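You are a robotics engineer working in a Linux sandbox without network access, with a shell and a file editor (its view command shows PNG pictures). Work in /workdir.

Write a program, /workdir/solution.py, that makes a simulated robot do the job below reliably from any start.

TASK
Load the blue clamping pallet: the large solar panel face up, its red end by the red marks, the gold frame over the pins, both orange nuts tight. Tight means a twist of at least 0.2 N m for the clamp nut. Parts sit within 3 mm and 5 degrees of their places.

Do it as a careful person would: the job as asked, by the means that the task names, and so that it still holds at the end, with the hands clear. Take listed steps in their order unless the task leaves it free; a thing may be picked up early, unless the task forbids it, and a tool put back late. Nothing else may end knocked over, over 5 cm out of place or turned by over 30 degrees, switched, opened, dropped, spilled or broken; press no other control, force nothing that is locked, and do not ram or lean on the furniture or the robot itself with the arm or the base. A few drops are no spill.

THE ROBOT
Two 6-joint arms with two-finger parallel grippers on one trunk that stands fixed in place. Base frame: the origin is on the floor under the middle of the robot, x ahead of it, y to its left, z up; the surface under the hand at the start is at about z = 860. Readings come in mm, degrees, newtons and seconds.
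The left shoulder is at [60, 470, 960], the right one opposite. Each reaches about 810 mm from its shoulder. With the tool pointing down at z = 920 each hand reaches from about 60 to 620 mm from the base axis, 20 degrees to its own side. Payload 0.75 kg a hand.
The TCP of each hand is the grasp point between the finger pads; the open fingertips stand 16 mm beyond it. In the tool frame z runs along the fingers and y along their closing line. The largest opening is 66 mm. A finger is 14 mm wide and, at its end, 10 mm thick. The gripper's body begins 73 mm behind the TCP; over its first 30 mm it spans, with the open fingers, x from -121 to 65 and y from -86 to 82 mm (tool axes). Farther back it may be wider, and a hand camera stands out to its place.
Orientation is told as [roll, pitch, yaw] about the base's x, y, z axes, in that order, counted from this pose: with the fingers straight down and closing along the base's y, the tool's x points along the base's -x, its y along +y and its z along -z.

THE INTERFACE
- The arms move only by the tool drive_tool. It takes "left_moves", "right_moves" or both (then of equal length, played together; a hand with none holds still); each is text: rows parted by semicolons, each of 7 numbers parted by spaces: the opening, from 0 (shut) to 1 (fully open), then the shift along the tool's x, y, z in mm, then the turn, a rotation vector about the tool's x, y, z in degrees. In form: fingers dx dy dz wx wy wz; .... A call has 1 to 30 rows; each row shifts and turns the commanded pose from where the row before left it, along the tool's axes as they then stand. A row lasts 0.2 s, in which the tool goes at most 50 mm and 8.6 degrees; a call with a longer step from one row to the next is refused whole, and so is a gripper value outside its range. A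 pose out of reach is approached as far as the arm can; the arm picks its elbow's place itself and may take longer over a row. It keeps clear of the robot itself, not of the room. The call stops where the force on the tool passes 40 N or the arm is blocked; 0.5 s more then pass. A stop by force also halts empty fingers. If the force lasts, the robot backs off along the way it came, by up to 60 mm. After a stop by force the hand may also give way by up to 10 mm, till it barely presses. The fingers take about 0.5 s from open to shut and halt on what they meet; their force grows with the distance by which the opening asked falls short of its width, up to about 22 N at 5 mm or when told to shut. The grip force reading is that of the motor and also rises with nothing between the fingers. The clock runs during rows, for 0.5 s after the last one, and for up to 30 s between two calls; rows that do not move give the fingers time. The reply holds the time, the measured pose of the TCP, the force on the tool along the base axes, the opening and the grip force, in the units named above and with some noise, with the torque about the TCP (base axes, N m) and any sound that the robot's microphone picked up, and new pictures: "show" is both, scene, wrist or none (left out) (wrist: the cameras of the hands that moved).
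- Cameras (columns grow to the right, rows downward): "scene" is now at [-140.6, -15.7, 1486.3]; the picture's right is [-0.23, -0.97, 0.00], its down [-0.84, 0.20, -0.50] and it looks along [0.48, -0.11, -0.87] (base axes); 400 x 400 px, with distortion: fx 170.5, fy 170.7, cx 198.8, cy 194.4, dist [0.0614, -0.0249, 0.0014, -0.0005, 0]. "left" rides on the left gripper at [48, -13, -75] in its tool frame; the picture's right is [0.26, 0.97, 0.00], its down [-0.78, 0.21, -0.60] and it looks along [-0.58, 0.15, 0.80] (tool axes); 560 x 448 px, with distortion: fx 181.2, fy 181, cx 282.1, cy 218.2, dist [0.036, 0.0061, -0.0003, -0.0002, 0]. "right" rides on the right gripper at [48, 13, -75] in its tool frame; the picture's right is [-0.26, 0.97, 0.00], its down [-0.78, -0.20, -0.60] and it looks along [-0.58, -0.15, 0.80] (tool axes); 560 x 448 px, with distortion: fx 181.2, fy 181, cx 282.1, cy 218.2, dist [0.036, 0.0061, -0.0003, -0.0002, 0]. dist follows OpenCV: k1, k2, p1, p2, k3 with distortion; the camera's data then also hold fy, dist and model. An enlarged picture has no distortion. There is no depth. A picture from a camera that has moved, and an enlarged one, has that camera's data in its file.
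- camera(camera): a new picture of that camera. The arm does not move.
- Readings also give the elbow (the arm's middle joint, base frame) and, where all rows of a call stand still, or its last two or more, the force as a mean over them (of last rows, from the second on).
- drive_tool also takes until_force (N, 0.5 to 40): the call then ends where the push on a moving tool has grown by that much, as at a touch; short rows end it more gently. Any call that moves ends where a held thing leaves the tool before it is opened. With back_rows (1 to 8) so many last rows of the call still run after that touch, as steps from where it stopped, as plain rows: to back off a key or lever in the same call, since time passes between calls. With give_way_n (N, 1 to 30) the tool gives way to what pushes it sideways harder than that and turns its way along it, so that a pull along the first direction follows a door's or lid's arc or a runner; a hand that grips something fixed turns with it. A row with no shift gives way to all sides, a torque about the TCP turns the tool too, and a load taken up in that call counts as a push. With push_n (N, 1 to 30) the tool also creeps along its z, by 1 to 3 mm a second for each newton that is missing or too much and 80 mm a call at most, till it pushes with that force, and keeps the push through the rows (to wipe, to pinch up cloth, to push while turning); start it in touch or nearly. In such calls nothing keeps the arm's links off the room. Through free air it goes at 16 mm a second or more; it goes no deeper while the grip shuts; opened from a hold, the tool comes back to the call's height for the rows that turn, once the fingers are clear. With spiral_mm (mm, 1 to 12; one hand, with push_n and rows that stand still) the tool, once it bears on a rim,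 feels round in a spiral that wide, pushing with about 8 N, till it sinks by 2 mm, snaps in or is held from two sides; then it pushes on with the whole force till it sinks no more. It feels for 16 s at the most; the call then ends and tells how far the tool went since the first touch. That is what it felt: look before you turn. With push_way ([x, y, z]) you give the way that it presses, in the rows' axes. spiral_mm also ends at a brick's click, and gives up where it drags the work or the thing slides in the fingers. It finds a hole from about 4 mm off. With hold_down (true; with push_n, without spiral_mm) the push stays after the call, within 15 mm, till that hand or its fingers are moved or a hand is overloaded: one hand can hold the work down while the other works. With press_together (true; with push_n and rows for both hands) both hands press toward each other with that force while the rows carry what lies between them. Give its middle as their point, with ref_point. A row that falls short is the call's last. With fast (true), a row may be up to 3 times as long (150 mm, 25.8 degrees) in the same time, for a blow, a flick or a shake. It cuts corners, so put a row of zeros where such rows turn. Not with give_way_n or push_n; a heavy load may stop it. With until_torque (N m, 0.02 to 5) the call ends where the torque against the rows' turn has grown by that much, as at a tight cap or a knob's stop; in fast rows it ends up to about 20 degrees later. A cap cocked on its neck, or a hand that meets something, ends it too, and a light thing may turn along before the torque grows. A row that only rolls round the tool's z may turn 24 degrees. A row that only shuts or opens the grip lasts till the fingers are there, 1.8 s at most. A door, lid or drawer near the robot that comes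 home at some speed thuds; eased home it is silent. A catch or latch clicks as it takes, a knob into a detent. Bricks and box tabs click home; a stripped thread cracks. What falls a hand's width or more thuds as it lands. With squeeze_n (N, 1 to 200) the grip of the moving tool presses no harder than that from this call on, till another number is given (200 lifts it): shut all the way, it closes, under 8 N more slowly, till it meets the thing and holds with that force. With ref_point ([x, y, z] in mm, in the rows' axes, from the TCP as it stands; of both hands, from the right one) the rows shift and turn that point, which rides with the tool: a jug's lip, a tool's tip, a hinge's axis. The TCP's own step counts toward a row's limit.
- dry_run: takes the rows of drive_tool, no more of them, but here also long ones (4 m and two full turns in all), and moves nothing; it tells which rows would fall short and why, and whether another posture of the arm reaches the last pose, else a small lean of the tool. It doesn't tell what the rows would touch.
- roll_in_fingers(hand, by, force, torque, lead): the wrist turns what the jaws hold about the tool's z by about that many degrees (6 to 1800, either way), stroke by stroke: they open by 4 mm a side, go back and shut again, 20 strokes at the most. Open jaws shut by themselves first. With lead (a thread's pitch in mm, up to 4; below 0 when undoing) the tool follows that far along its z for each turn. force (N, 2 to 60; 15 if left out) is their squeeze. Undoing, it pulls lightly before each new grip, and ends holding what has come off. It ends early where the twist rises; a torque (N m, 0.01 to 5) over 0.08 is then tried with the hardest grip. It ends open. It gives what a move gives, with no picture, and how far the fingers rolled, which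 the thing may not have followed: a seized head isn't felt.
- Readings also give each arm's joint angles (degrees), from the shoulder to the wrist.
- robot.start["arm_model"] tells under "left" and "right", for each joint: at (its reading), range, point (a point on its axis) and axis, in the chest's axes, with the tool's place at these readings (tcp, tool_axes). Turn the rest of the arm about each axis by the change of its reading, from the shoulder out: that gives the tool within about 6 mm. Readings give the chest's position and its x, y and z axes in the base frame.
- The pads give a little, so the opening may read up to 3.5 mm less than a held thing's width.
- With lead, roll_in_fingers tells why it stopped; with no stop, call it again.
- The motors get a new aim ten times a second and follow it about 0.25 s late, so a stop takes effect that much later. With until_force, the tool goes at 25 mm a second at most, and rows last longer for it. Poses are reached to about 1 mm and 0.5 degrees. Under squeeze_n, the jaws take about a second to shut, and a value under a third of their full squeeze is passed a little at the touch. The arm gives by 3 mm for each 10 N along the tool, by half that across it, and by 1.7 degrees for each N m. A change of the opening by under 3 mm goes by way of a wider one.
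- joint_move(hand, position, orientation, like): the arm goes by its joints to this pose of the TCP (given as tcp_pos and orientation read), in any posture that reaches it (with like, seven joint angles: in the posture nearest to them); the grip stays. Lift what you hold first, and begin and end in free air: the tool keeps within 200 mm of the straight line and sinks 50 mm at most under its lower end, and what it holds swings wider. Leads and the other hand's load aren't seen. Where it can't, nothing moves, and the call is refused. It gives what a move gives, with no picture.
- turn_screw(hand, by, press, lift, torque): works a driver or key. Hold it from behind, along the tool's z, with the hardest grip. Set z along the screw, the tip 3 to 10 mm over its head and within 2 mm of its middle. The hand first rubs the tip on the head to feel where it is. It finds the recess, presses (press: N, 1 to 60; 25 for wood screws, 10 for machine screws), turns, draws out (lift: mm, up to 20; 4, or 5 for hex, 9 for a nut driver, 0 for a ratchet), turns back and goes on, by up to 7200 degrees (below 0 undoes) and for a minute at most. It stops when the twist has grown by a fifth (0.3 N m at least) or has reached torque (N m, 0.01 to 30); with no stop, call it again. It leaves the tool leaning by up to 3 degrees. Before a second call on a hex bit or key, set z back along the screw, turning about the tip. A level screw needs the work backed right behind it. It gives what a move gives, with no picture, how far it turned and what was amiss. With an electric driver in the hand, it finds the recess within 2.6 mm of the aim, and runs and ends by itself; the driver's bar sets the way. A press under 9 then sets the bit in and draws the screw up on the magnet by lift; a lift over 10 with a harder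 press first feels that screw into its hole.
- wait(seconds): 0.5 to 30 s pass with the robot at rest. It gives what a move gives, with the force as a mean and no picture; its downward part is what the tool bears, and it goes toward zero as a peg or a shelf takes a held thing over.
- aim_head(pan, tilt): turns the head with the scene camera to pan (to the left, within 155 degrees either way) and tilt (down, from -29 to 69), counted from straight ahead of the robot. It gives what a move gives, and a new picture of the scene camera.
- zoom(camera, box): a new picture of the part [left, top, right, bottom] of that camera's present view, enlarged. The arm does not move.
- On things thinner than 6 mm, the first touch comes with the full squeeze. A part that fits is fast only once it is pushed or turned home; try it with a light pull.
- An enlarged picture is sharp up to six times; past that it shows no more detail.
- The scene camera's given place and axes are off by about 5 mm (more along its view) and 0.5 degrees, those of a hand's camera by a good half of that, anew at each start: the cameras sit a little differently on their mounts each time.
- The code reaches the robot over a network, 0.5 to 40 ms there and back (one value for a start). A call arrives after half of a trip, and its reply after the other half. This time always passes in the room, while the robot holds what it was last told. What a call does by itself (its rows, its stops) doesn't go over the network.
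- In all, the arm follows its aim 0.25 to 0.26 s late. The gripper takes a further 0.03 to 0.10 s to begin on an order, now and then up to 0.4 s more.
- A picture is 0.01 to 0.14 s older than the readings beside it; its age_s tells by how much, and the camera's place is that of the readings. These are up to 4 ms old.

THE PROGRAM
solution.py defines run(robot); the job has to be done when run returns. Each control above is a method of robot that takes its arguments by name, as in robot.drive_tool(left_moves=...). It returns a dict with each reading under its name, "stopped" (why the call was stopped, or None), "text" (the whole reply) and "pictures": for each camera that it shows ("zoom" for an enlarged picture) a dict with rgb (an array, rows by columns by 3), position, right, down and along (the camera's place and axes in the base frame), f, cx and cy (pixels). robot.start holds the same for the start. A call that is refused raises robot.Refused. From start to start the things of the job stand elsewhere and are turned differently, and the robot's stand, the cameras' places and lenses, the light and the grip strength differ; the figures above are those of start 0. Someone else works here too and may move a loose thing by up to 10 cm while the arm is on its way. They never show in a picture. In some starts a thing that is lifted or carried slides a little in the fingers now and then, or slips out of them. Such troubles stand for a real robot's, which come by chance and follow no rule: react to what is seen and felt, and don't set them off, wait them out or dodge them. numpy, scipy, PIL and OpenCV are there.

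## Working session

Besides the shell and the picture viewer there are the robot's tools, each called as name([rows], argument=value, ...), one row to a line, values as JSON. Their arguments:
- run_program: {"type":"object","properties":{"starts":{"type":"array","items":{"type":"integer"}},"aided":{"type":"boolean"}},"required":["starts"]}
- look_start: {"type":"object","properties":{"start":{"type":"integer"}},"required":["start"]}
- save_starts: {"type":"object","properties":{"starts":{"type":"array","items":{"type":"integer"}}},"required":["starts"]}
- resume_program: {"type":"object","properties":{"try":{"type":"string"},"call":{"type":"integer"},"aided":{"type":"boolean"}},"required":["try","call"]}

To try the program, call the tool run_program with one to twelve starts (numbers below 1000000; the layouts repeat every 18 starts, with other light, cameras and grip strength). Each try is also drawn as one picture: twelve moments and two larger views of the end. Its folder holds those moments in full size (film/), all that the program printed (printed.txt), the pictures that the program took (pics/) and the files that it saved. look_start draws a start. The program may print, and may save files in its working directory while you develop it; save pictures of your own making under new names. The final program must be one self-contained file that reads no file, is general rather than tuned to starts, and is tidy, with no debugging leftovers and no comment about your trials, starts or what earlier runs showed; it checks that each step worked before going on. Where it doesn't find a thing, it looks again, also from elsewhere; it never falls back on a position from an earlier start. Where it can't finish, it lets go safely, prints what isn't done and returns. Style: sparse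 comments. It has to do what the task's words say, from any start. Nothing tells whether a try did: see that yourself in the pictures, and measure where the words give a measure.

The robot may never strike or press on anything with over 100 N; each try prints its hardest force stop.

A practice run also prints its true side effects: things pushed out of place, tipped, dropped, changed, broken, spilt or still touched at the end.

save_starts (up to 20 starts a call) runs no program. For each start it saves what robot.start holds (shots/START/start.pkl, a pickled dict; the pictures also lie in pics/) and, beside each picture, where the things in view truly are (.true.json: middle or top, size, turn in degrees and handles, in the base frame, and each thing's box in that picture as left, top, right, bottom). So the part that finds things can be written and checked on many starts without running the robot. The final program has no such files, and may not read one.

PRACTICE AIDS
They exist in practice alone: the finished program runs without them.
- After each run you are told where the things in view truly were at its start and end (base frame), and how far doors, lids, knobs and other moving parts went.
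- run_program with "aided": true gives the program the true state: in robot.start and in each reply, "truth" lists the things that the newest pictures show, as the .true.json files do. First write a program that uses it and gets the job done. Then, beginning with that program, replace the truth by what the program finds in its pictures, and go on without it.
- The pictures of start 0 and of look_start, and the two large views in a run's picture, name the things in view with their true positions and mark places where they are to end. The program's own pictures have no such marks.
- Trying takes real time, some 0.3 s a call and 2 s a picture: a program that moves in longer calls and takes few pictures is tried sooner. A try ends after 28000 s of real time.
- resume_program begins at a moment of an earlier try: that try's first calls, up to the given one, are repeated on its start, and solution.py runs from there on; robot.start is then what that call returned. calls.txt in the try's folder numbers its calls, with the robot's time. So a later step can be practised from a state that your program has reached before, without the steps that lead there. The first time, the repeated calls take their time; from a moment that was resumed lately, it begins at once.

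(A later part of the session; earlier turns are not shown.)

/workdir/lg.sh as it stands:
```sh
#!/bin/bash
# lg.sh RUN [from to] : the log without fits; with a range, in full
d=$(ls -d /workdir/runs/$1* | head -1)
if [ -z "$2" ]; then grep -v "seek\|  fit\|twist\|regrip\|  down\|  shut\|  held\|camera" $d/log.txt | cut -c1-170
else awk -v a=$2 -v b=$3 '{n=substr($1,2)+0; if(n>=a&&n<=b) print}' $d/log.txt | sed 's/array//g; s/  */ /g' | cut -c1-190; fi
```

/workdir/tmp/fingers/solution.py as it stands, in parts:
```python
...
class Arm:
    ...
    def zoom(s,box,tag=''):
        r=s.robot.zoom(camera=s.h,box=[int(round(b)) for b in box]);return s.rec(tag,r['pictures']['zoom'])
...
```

run_program(starts=[136,137,138,139,140,141])

```text
start 136: the program ran to its end; ended at 896 s after 789 calls; force stops 0; side effects: none; picture: runs/050_start136/film.png
truly, at the start (base frame, mm): clamping pallet middle [418.0, 18.0, 878.0], turned -40.0 degrees; large solar panel middle [527.0, -206.0, 861.0], turned 85.0 degrees; clamp frame middle [449.0, 203.0, 864.0], turned 1.0 degrees; clamp nut middle [400.0, 368.0, 867.0], turned -64.0 degrees; clamp nut middle [335.0, 314.0, 867.0], turned 50.0 degrees; ribbed parts board middle [410.0, -160.0, 867.0], turned -90.0 degrees; emergency stop button middle [625.0, -30.0, 939.0], slid to 0.0 (shut 0.0, open 8.0); wiping sponge middle [600.0, -122.0, 871.0]; main switch middle [625.0, 35.0, 923.0], turned to 90.0 degrees (shut 0.0, open 90.0); belt switch middle [625.0, 255.0, 924.0], turned to 50.0 degrees (shut 0.0, open 100.0); reset button middle [625.0, 90.0, 917.0], slid to -0.0 (shut 0.0, open 4.0); stopper switch middle [625.0, 200.0, 924.0], turned to 0.0 degrees (shut 0.0, open 90.0); ink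 pad middle [603.0, -200.0, 865.0], turned -90.0 degrees; clamp switch middle [625.0, 145.0, 924.0], turned to 0.0 degrees (shut 0.0, open 90.0); rubber stamp middle [605.0, -262.0, 890.0], turned -2.0 degrees
truly, at the end (base frame, mm): clamping pallet middle [434.0, 43.0, 878.0], turned -37.0 degrees; large solar panel middle [434.0, 42.0, 879.0], turned -37.0 degrees; clamp frame middle [434.0, 42.0, 885.0], turned -37.0 degrees; clamp nut middle [385.0, 80.0, 896.0], turned -126.0 degrees; clamp nut middle [483.0, 6.0, 896.0], turned 103.0 degrees; ribbed parts board middle [410.0, -160.0, 867.0], turned -90.0 degrees; belt switch middle [625.0, 255.0, 924.0], turned to 50.0 degrees (shut 0.0, open 100.0); rubber stamp middle [605.0, -262.0, 890.0], turned -2.0 degrees; stopper switch middle [625.0, 200.0, 924.0], turned to 0.0 degrees (shut 0.0, open 90.0); ink pad middle [603.0, -200.0, 865.0], turned -90.0 degrees
truly, parts that move: emergency stop button slides from 0 (shut) to 8 (open) mm: 0 at the start, 0 to 0 on the way, 0 at the end; main switch turns from 0 (shut) to 90 (open) degrees: 90 at the start, 90 to 90 on the way, 90 at the end; belt switch turns from 0 (shut) to 100 (open) degrees: 50 at the start, 50 to 50 on the way, 50 at the end; reset button slides from 0 (shut) to 4 (open) mm: -0 at the start, -0 to -0 on the way, -0 at the end; stopper switch turns from 0 (shut) to 90 (open) degrees: 0 at the start, 0 to 0 on the way, 0 at the end; clamp switch turns from 0 (shut) to 90 (open) degrees: 0 at the start, 0 to 0 on the way, 0 at the end; test button slides from 0 (shut) to 4 (open) mm: -0 at the start, -0 to -0 on the way, -0 at the end
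The pallet is loaded and both nuts are tight.

start 137: the program ran to its end; ended at 785 s after 688 calls; force stops 0; side effects: none; picture: runs/050_start137/film.png
truly, at the start (base frame, mm): clamping pallet middle [377.0, 45.0, 878.0], turned -86.0 degrees; large solar panel middle [382.0, -181.0, 865.0], turned 126.0 degrees; clamp frame middle [397.0, 192.0, 864.0], turned -4.0 degrees; clamp nut middle [343.0, 325.0, 867.0], turned 64.0 degrees; clamp nut middle [396.0, 259.0, 867.0], turned -177.0 degrees; ribbed parts board middle [454.0, -143.0, 867.0], turned -88.0 degrees; stopper switch middle [625.0, 200.0, 924.0], turned to 0.0 degrees (shut 0.0, open 90.0); emergency stop button middle [625.0, -30.0, 939.0], slid to 0.0 (shut 0.0, open 8.0); wiping sponge middle [600.0, -122.0, 871.0]; main switch middle [625.0, 35.0, 923.0], turned to 90.0 degrees (shut 0.0, open 90.0); ink pad middle [603.0, -200.0, 865.0], turned -90.0 degrees; rubber stamp middle [605.0, -262.0, 890.0], turned -2.0 degrees
truly, at the end (base frame, mm): clamping pallet middle [377.0, 39.0, 878.0], turned -89.0 degrees; large solar panel middle [377.0, 39.0, 879.0], turned -89.0 degrees; clamp frame middle [377.0, 39.0, 885.0], turned -89.0 degrees; clamp nut middle [376.0, 100.0, 896.0], turned 54.0 degrees; clamp nut middle [378.0, -22.0, 896.0], turned -41.0 degrees; ribbed parts board middle [454.0, -143.0, 867.0], turned -88.0 degrees; rubber stamp middle [605.0, -262.0, 890.0], turned -2.0 degrees; stopper switch middle [625.0, 200.0, 924.0], turned to 0.0 degrees (shut 0.0, open 90.0); ink pad middle [603.0, -200.0, 865.0], turned -90.0 degrees
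truly, parts that move: stopper switch turns from 0 (shut) to 90 (open) degrees: 0 at the start, 0 to 0 on the way, 0 at the end; emergency stop button slides from 0 (shut) to 8 (open) mm: 0 at the start, 0 to 0 on the way, 0 at the end; main switch turns from 0 (shut) to 90 (open) degrees: 90 at the start, 90 to 90 on the way, 90 at the end; belt switch turns from 0 (shut) to 100 (open) degrees: 50 at the start, 50 to 50 on the way, 50 at the end; clamp switch turns from 0 (shut) to 90 (open) degrees: 0 at the start, 0 to 0 on the way, 0 at the end; test button slides from 0 (shut) to 4 (open) mm: -0 at the start, -0 to -0 on the way, -0 at the end; supplies cupboard door turns from 0 (shut) to 110 (open) degrees: 0 at the start, 0 to 0 on the way, 0 at the end
The pallet is loaded and both nuts are tight.

start 138: the program ran to its end; ended at 776 s after 717 calls; force stops 0; side effects: none; picture: runs/050_start138/film.png
truly, at the start (base frame, mm): clamping pallet middle [407.0, 50.0, 878.0], turned -176.0 degrees; large solar panel middle [281.0, -129.0, 864.0], turned -149.0 degrees; clamp frame middle [417.0, 184.0, 864.0], turned 149.0 degrees; clamp nut middle [294.0, 137.0, 867.0], turned -153.0 degrees; clamp nut middle [305.0, 218.0, 867.0], turned 65.0 degrees; ribbed parts board middle [362.0, -121.0, 867.0], turned -84.0 degrees; stopper switch middle [575.0, 250.0, 924.0], turned to 0.0 degrees (shut 0.0, open 90.0); clamp switch middle [575.0, 195.0, 924.0], turned to 0.0 degrees (shut 0.0, open 90.0); belt switch middle [575.0, 305.0, 924.0], turned to 50.0 degrees (shut 0.0, open 100.0); reset button middle [575.0, 140.0, 917.0], slid to -0.0 (shut 0.0, open 4.0); main switch middle [575.0, 85.0, 923.0], turned to 90.0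 degrees (shut 0.0, open 90.0); emergency stop button middle [575.0, 20.0, 939.0], slid to 0.0 (shut 0.0, open 8.0); wiping sponge middle [550.0, -72.0, 871.0]; ink pad middle [553.0, -150.0, 865.0], turned -90.0 degrees; rubber stamp middle [555.0, -212.0, 890.0], turned -2.0 degrees
truly, at the end (base frame, mm): clamping pallet middle [406.0, 54.0, 878.0], turned -178.0 degrees; large solar panel middle [405.0, 54.0, 879.0], turned -178.0 degrees; clamp frame middle [405.0, 54.0, 885.0], turned -177.0 degrees; clamp nut middle [345.0, 52.0, 896.0], turned -148.0 degrees; clamp nut middle [467.0, 56.0, 896.0], turned 89.0 degrees; belt switch middle [575.0, 305.0, 924.0], turned to 50.0 degrees (shut 0.0, open 100.0); stopper switch middle [575.0, 250.0, 924.0], turned to 0.0 degrees (shut 0.0, open 90.0); ribbed parts board middle [362.0, -121.0, 867.0], turned -84.0 degrees; rubber stamp middle [555.0, -212.0, 890.0], turned -2.0 degrees; clamp switch middle [575.0, 195.0, 924.0], turned to 0.0 degrees (shut 0.0, open 90.0); ink pad middle [553.0, -150.0, 865.0], turned -90.0 degrees; reset button middle [575.0, 140.0, 917.0], slid to -0.0 (shut 0.0, open 4.0)
truly, parts that move: stopper switch turns from 0 (shut) to 90 (open) degrees: 0 at the start, 0 to 0 on the way, 0 at the end; clamp switch turns from 0 (shut) to 90 (open) degrees: 0 at the start, 0 to 0 on the way, 0 at the end; belt switch turns from 0 (shut) to 100 (open) degrees: 50 at the start, 50 to 50 on the way, 50 at the end; reset button slides from 0 (shut) to 4 (open) mm: -0 at the start, -0 to -0 on the way, -0 at the end; main switch turns from 0 (shut) to 90 (open) degrees: 90 at the start, 90 to 90 on the way, 90 at the end; emergency stop button slides from 0 (shut) to 8 (open) mm: 0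 at the start, 0 to 0 on the way, 0 at the end; test button slides from 0 (shut) to 4 (open) mm: -0 at the start, -0 to -0 on the way, -0 at the end; supplies cupboard door turns from 0 (shut) to 110 (open) degrees: 0 at the start, 0 to 0 on the way, 0 at the end
The pallet is loaded and both nuts are tight.

start 139: the program ran to its end; ended at 858 s after 735 calls; force stops 0; side effects: none; picture: runs/050_start139/film.png
truly, at the start (base frame, mm): clamping pallet middle [373.0, -23.0, 878.0], turned -39.0 degrees; large solar panel middle [379.0, -253.0, 875.0], turned -50.0 degrees; clamp frame middle [369.0, 163.0, 864.0], turned 166.0 degrees; clamp nut middle [354.0, 253.0, 867.0], turned -78.0 degrees; clamp nut middle [446.0, 257.0, 867.0], turned -7.0 degrees; ribbed parts board middle [394.0, -236.0, 867.0], turned -85.0 degrees; emergency stop button middle [575.0, -80.0, 939.0], slid to 0.0 (shut 0.0, open 8.0); main switch middle [575.0, -15.0, 923.0], turned to 90.0 degrees (shut 0.0, open 90.0); reset button middle [575.0, 40.0, 917.0], slid to -0.0 (shut 0.0, open 4.0); belt switch middle [575.0, 205.0, 924.0], turned to 50.0 degrees (shut 0.0, open 100.0); wiping sponge middle [550.0, -172.0, 871.0]; stopper switch middle [575.0, 150.0, 924.0], turned to 0.0 degrees (shut 0.0, open 90.0); clamp switch middle [575.0, 95.0, 924.0], turned to 0.0 degrees (shut 0.0, open 90.0); ink pad middle [553.0, -250.0, 865.0], turned -90.0 degrees; rubber stamp middle [555.0, -312.0, 890.0], turned -2.0 degrees
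truly, at the end (base frame, mm): clamping pallet middle [377.0, -12.0, 878.0], turned -42.0 degrees; large solar panel middle [377.0, -12.0, 879.0], turned -42.0 degrees; clamp frame middle [377.0, -12.0, 885.0], turned -42.0 degrees; clamp nut middle [423.0, -53.0, 896.0], turned 38.0 degrees; clamp nut middle [332.0, 29.0, 896.0], turned 47.0 degrees; ribbed parts board middle [394.0, -236.0, 867.0], turned -85.0 degrees; rubber stamp middle [555.0, -312.0, 890.0], turned -2.0 degrees; ink pad middle [553.0, -250.0, 865.0], turned -90.0 degrees; belt switch middle [575.0, 205.0, 924.0], turned to 50.0 degrees (shut 0.0, open 100.0); wiping sponge middle [550.0, -172.0, 871.0]; stopper switch middle [575.0, 150.0, 924.0], turned to 0.0 degrees (shut 0.0, open 90.0)
truly, parts that move: emergency stop button slides from 0 (shut) to 8 (open) mm: 0 at the start, 0 to 0 on the way, 0 at the end; main switch turns from 0 (shut) to 90 (open) degrees: 90 at the start, 90 to 90 on the way, 90 at the end; reset button slides from 0 (shut) to 4 (open) mm: -0 at the start, -0 to -0 on the way, -0 at the end; belt switch turns from 0 (shut) to 100 (open) degrees: 50 at the start, 50 to 50 on the way, 50 at the end; stopper switch turns from 0 (shut) to 90 (open) degrees: 0 at the start, 0 to 0 on the way, 0 at the end; clamp switch turns from 0 (shut) to 90 (open) degrees: 0 at the start, 0 to 0 on the way, 0 at the end; test button slides from 0 (shut) to 4 (open) mm: -0 at the start, -0 to -0 on the way, -0 at the end
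The pallet is loaded and both nuts are tight.

start 140: the program ran to its end; ended at 758 s after 637 calls; force stops 0; side effects: none; picture: runs/050_start140/film.png
truly, at the start (base frame, mm): clamping pallet middle [389.0, 36.0, 878.0], turned 106.0 degrees; large solar panel middle [399.0, -192.0, 864.0], turned -99.0 degrees; clamp frame middle [356.0, 230.0, 864.0], turned -130.0 degrees; clamp nut middle [454.0, 384.0, 867.0], turned 73.0 degrees; clamp nut middle [466.0, 239.0, 867.0], turned -75.0 degrees; ribbed parts board middle [325.0, -190.0, 867.0], turned -83.0 degrees; emergency stop button middle [575.0, -30.0, 939.0], slid to 0.0 (shut 0.0, open 8.0); main switch middle [575.0, 35.0, 923.0], turned to 90.0 degrees (shut 0.0, open 90.0); reset button middle [575.0, 90.0, 917.0], slid to -0.0 (shut 0.0, open 4.0); wiping sponge middle [550.0, -122.0, 871.0]; clamp switch middle [575.0, 145.0, 924.0], turned to 0.0 degrees (shut 0.0, open 90.0); belt switch middle [575.0, 255.0, 924.0], turned to 50.0 degrees (shut 0.0, open 100.0); stopper switch middle [575.0, 200.0, 924.0], turned to 0.0 degrees (shut 0.0, open 90.0); ink pad middle [553.0, -200.0, 865.0], turned -90.0 degrees; rubber stamp middle [555.0, -262.0, 890.0], turned -2.0 degrees
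truly, at the end (base frame, mm): clamping pallet middle [375.0, 41.0, 878.0], turned 98.0 degrees; large solar panel middle [375.0, 41.0, 879.0], turned 98.0 degrees; clamp frame middle [375.0, 41.0, 885.0], turned 98.0 degrees; clamp nut middle [383.0, -19.0, 896.0], turned 114.0 degrees; clamp nut middle [366.0, 102.0, 896.0], turned -40.0 degrees; ribbed parts board middle [325.0, -190.0, 867.0], turned -83.0 degrees; belt switch middle [575.0, 255.0, 924.0], turned to 50.0 degrees (shut 0.0, open 100.0); rubber stamp middle [555.0, -262.0, 890.0], turned -2.0 degrees; stopper switch middle [575.0, 200.0, 924.0], turned to 0.0 degrees (shut 0.0, open 90.0); ink pad middle [553.0, -200.0, 865.0], turned -90.0 degrees; clamp switch middle [575.0, 145.0, 924.0], turned to 0.0 degrees (shut 0.0, open 90.0)
truly, parts that move: emergency stop button slides from 0 (shut) to 8 (open) mm: 0 at the start, 0 to 0 on the way, 0 at the end; main switch turns from 0 (shut) to 90 (open) degrees: 90 at the start, 90 to 90 on the way, 90 at the end; reset button slides from 0 (shut) to 4 (open) mm: -0 at the start, -0 to -0 on the way, -0 at the end; clamp switch turns from 0 (shut) to 90 (open) degrees: 0 at the start, 0 to 0 on the way, 0 at the end; belt switch turns from 0 (shut) to 100 (open) degrees: 50 at the start, 50 to 50 on the way, 50 at the end; stopper switch turns from 0 (shut) to 90 (open) degrees: 0 at the start, 0 to 0 on the way, 0 at the end; test button slides from 0 (shut) to 4 (open) mm: -0 at the start, -0 to -0 on the way, -0 at the end; dross drawer slides from 0 (shut) to 42 (open) mm: 0 at the start, 0 to 0 on the way, 0 at the end
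The pallet is loaded and both nuts are tight.

start 141: the program ran to its end; ended at 896 s after 758 calls; force stops 0; side effects: none; picture: runs/050_start141/film.png
truly, at the start (base frame, mm): clamping pallet middle [401.0, -69.0, 878.0], turned 64.0 degrees; large solar panel middle [340.0, -281.0, 866.0], turned 65.0 degrees; clamp frame middle [386.0, 103.0, 864.0], turned 14.0 degrees; clamp nut middle [265.0, 230.0, 867.0], turned 162.0 degrees; clamp nut middle [455.0, 251.0, 867.0], turned 51.0 degrees; belt switch middle [575.0, 155.0, 924.0], turned to 50.0 degrees (shut 0.0, open 100.0); stopper switch middle [575.0, 100.0, 924.0], turned to 0.0 degrees (shut 0.0, open 90.0); ribbed parts board middle [393.0, -299.0, 867.0], turned -114.0 degrees; clamp switch middle [575.0, 45.0, 924.0], turned to 0.0 degrees (shut 0.0, open 90.0); emergency stop button middle [575.0, -130.0, 939.0], slid to 0.0 (shut 0.0, open 8.0); main switch middle [575.0, -65.0, 923.0], turned to 90.0 degrees (shut 0.0, open 90.0); reset button middle [575.0, -10.0, 917.0], slid to -0.0 (shut 0.0, open 4.0); wiping sponge middle [550.0, -222.0, 871.0]; ink pad middle [553.0, -300.0, 865.0], turned -90.0 degrees; rubber stamp middle [555.0, -362.0, 890.0], turned -2.0 degrees
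truly, at the end (base frame, mm): clamping pallet middle [399.0, -68.0, 878.0], turned 64.0 degrees; large solar panel middle [399.0, -68.0, 879.0], turned 64.0 degrees; clamp frame middle [400.0, -68.0, 885.0], turned 64.0 degrees; clamp nut middle [426.0, -13.0, 896.0], turned -77.0 degrees; clamp nut middle [372.0, -122.0, 896.0], turned -156.0 degrees; ribbed parts board middle [393.0, -298.0, 867.0], turned -114.0 degrees; rubber stamp middle [555.0, -362.0, 890.0], turned -2.0 degrees; ink pad middle [553.0, -300.0, 865.0], turned -90.0 degrees; wiping sponge middle [550.0, -222.0, 871.0]; belt switch middle [575.0, 155.0, 924.0], turned to 50.0 degrees (shut 0.0, open 100.0); emergency stop button middle [575.0, -130.0, 939.0], slid to 0.0 (shut 0.0, open 8.0)
truly, parts that move: belt switch turns from 0 (shut) to 100 (open) degrees: 50 at the start, 50 to 50 on the way, 50 at the end; stopper switch turns from 0 (shut) to 90 (open) degrees: 0 at the start, 0 to 0 on the way, 0 at the end; clamp switch turns from 0 (shut) to 90 (open) degrees: 0 at the start, 0 to 0 on the way, 0 at the end; emergency stop button slides from 0 (shut) to 8 (open) mm: 0 at the start, 0 to 0 on the way, 0 at the end; main switch turns from 0 (shut) to 90 (open) degrees: 90 at the start, 90 to 90 on the way, 90 at the end; reset button slides from 0 (shut) to 4 (open) mm: -0 at the start, -0 to -0 on the way, -0 at the end; supplies cupboard door turns from 0 (shut) to 110 (open) degrees: 0 at the start, 0 to 0 on the way, 0 at the end; test button slides from 0 (shut) to 4 (open) mm: -0 at the start, -0 to -0 on the way, -0 at the end
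The pallet is loaded and both nuts are tight.
```

View /workdir/runs/050_start140/film.png

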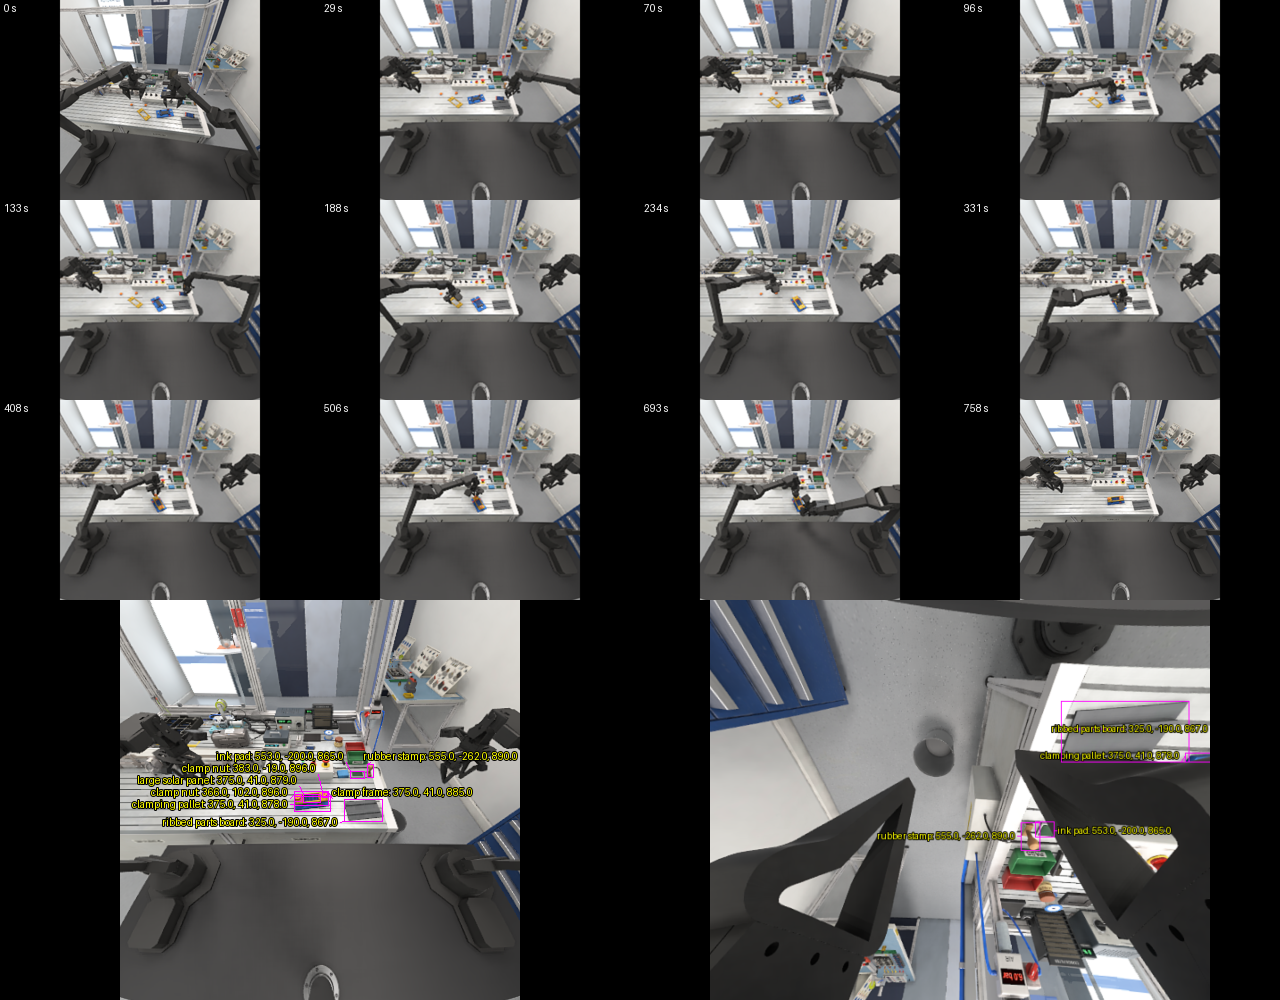

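```bash
cd /workdir; cp solution.py tmp/final_050.py
```

```text
(no output)
```

```bash
cd /workdir; for d in runs/04[3-9]_*; do grep -h "TROUBLE" $d/log.txt | sed 's/^#[0-9]* TROUBLE //; s/row [0-9]*//; s/left arm\|right arm/arm/; s/(left hand)\|(right hand)//' | cut -c1-70 | sort -u; done | sort | uniq -c | sort -rn; ls -d runs/04[3-9]_* | wc -l; for d in runs/04[3-9]_*; do awk -v d=$d '/TAKE/{t=$3} /left the tool/&&/stopped (left|right) /{print d, t, $1}' $d/log.txt; done | awk '{print $2}' | sort | uniq -c
```

```text
     20 the nut is not where it was
     16 the arm was stopped: stopped in  : the held thing left the tool; the c
     12 the frame dropped
     11 the panel dropped
     11 the nut dropped
      9 the panel is not where it was
      9 the pallet is not where it was
      9 the nut is not held
      5 the fingers did not get down beside the panel
      4 the frame is not where it was
      4 the arm does not follow
      2 the frame is not held
      1 the panel needs another grip
      1 the panel is not held
      1 the panel cannot be found
      1 the panel cannot be brought to the pallet
      1 the pallet is out of reach
      1 the pallet is not held
      1 the nut is not on its stud
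      1 the frame needs another grip
      1 the frame does not go into its place
      1 the frame cannot be found
      1 the fingers met something over the nut
      1 the arm was stopped: stopped in  : the force on the tool passed its li
      1 the arm was stopped: stopped in  : the arm was blocked (hand on the ot
74
     15 frame
      2 nut
     10 panel
```

```bash
cd /workdir; for d in runs/04[3-9]_*; do awk -v d=$d '/TAKE/{t=$3;c=$1} /left the tool/&&/stopped (left|right) /{sub(/the held.*measured one/,""); print substr(d,6), t, c, $0}' $d/log.txt; done | sed 's/stopped//g' | cut -c1-130; ./lg.sh 048_start126 | tail -50 | head -24
```

```text
043_start60 nut #536 #582  right  in row 1 (right hand):  [297.21  27.67 917.  ] [2.7 5.4 2. ]
043_start60 nut #536 #583  right  in row 1 (right hand):  [296.72  27.47 916.48] [2.5 5.6 1.7]
043_start62 panel #25 #50  right  in row 27 (right hand):  [ 473.38 -106.28  934.97] [-3.3 -3.1 -1. ]
044_start68 frame #82 #106  left  in row 13 (left hand):  [377.08 134.83 919.83] [ 10.3 -11.5  -0.3]
044_start68 frame #158 #183  left  in row 2 (left hand):  [345.87 176.93 927.52] [ 1.3 -1.   1.5]
044_start81 panel #63 #83  left  in row 5 (left hand):  [ 386.57 -111.67  925.06] [ 0.7 -0.8  0.8]
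044_start81 frame #180 #201  left  in row 2 (left hand):  [473.72 249.87 926.01] [-5.7  2.5 -2. ]
045_start68 panel #20 #42  right  in row 30 (right hand):  [380.56  12.4  915.23] [12.5 16.4  0.2]
045_start68 frame #238 #258  left  in row 5 (left hand):  [338.75 228.54 926.56] [ 1.  -0.6  1.3]
045_start68 frame #272 #297  left  in row 22 (left hand):  [374.73  96.82 922.95] [ 10.3 -13.2   0.4]
045_start68 frame #311 #335  left  in row 11 (left hand):  [386.66  71.39 925.65] [ 10.3 -11.9   0.5]
045_start90 panel #20 #42  right  in row 5 (right hand):  [ 305.18 -198.2   935.02] [0.6 1.4 0.7]
045_start90 panel #57 #84  right  in row 17 (right hand):  [320.69 -81.16 937.25] [-1.8 -3.6 -1.6]
046_start110 frame #230 #254  left  in row 5 (left hand):  [337.88 104.3  927.78] [ 3.2 -2.   0.9]
046_start110 frame #339 #357  left  in row 1 (left hand):  [378.   128.88 925.01] [-0.6 -0.5  0.4]
046_start115 panel #88 #115  right  in row 13 (right hand):  [388.96 -89.75 924.73] [8.  9.8 0. ]
046_start116 panel #47 #68  right  in row 2 (right hand):  [ 382.73 -264.09  930.11] [ 0.9 -0.8  0.2]
047_start115 panel #20 #43  right  in row 13 (right hand):  [ 392.99 -102.99  925.82] [7.9 7.3 2. ]
047_start120 frame #86 #110  left  in row 10 (left hand):  [413.16  81.01 918.58] [ 14.1 -15.9   1.3]
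047_start128 frame #126 #147  left  in row 8 (left hand):  [406.33  80.56 915.45] [ 12.1 -14.   -0.4]
048_start126 panel #20 #47  right  in row 8 (right hand):  [ 310.59 -167.22  929.45] [6.7 9.3 0.1]
048_start90 frame #168 #195  left  in row 1 (left hand):  [338.25 -41.1  926.37] [-5.3 11.2 -4.1]
049_start129 frame #157 #183  left  in row 9 (left hand):  [331.14 -28.1  927.69] [ 1.  -1.2  1.5]
049_start129 frame #241 #267  left  in row 8 (left hand):  [339.71  17.57 914.07] [  9.4 -17.9  -0.1]
049_start133 panel #44 #64  right  in row 5 (right hand):  [ 451.86 -128.28  923.58] [-0.6 -0.1 -0.3]
049_start133 frame #131 #162  left  in row 15 (left hand):  [320.92 -18.67 925.5 ] [  7.1 -12.7   3.5]
049_start135 frame #115 #143  left  in row 14 (left hand):  [468.27  90.5  914.65] [ 17.6 -17.3   2.2]
#10 front 221.0
#10   FLIP frame
#16 USE right [ 0.01 -0.64  0.74  0.14  1.19 -2.44] [0.31 0.44 0.65 0.19 0.34 0.52] [350.95 -75.42  -0.03   7.35  -0.11   0.12]
#20 TAKE panel right 105 [ -8.     0.    -5.62 -13.     0.     0.  ]
#46   stands 8.29
#47 stopped right stopped in row 8 (right hand): the held thing left the tool; the commanded pose is now the measured one [ 310.59 -167.22  929.45] [6.7 9.3 0.1]
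#47 TROUBLE the right arm was stopped: stopped in row 8 (right hand): the held thing left the tool; the commanded pose is now the measured one
#63 TROUBLE the panel cannot be found
#67   FLIP frame
#75 TROUBLE the panel cannot be found
#79   FLIP frame
#87 TROUBLE the panel cannot be found
#99 TROUBLE the panel cannot be found
#103   FLIP frame
#111 TROUBLE the panel cannot be found
#123 TROUBLE the panel cannot be found
#135 TROUBLE the panel cannot be found
#139   FLIP frame
#147 TROUBLE the panel cannot be found
#159 TROUBLE the panel cannot be found
#171 TROUBLE the panel cannot be found
#175   FLIP frame
#183 TROUBLE the panel cannot be found
#195 TROUBLE the panel cannot be found
```

```bash
cd /workdir; for d in runs/04[7-9]_*; do awk '/TAKE/{t=$3;f=1} /  off/&&f{gsub(/[][]/," "); print t, $5; f=0}' $d/log.txt; done | sort -k1,1 -k2,2n | awk '{a[$1]=a[$1]" "int($2)} END{for(k in a) print k, a[k]}'; ./lg.sh 049_start135 138 150 | grep -v seek | head -14
```

```text
nut  7 9 12 13 13 13 13 14 14 14 14 15 15 16 16 16 16 16 16 16 16 16 17 17 17 17 17 17 17 17 18 18 18 18 18 18 19 19 19 19 19 19 20 20 22 22 24 28
panel  27 29 30 31 32 32 33 33 34 34 34 35 36 36 36 36 37 37 37 37 38 38 39 41 41 42 42 43 44 44
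frame  26 27 27 27 27 28 28 28 29 29 29 30 30 30 30 30 31 31 31 31 31 31 32 33 35
#139 shut 55.4 [ 6.2 -3.5 4.9] [ 1.64 -0.98 1.83 -0.09 -0.24 -0.2 ]
#140 fit frame 30 286 0.91 [476.52 247.63 -0.05 14.86 -0.13 0.19] [0.05 0.04 0.09 0.38 0.08 0.05]
#142 fit frame 31 281 0.89 [472.86 249.61 46.18 14.95 0.74 -0.45] [0.05 0.04 0.09 0.38 0.08 0.05]
#142 held [-1.11 0.11 1. 0.43 -9.49 0.26]
#143 stopped left stopped in row 14 (left hand): the held thing left the tool; the commanded pose is now the measured one [468.27 90.5 914.65] [ 17.6 -17.3 2.2]
#143 TROUBLE the left arm was stopped: stopped in row 14 (left hand): the held thing left the tool; the commanded pose is now the measured one
```

```bash
cd /workdir; ls runs/048_start126/ ; ls runs/048_start126/pics | grep png | sed -n '14,26p' | tr '\n' ' '; python3 - <<'E'
import cv2,glob,numpy as np
f=sorted(glob.glob('/workdir/runs/048_start126/pics/*zoom.png'))
f=[x for x in f if 50<int(x.split('/')[-1][:3])<70][:3];print(f)
cv2.imwrite('/workdir/tmp/a.png',np.hstack([cv2.imread(x) for x in f[:2]]))
E
```

```text
calls.txt
film.png
log.txt
printed.txt
solution.py
views.pkl
[]ls: cannot access 'runs/048_start126/pics': No such file or directory
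Traceback (most recent call last):
  File "<stdin>", line 4, in <module>
ValueError: need at least one array to concatenate
```

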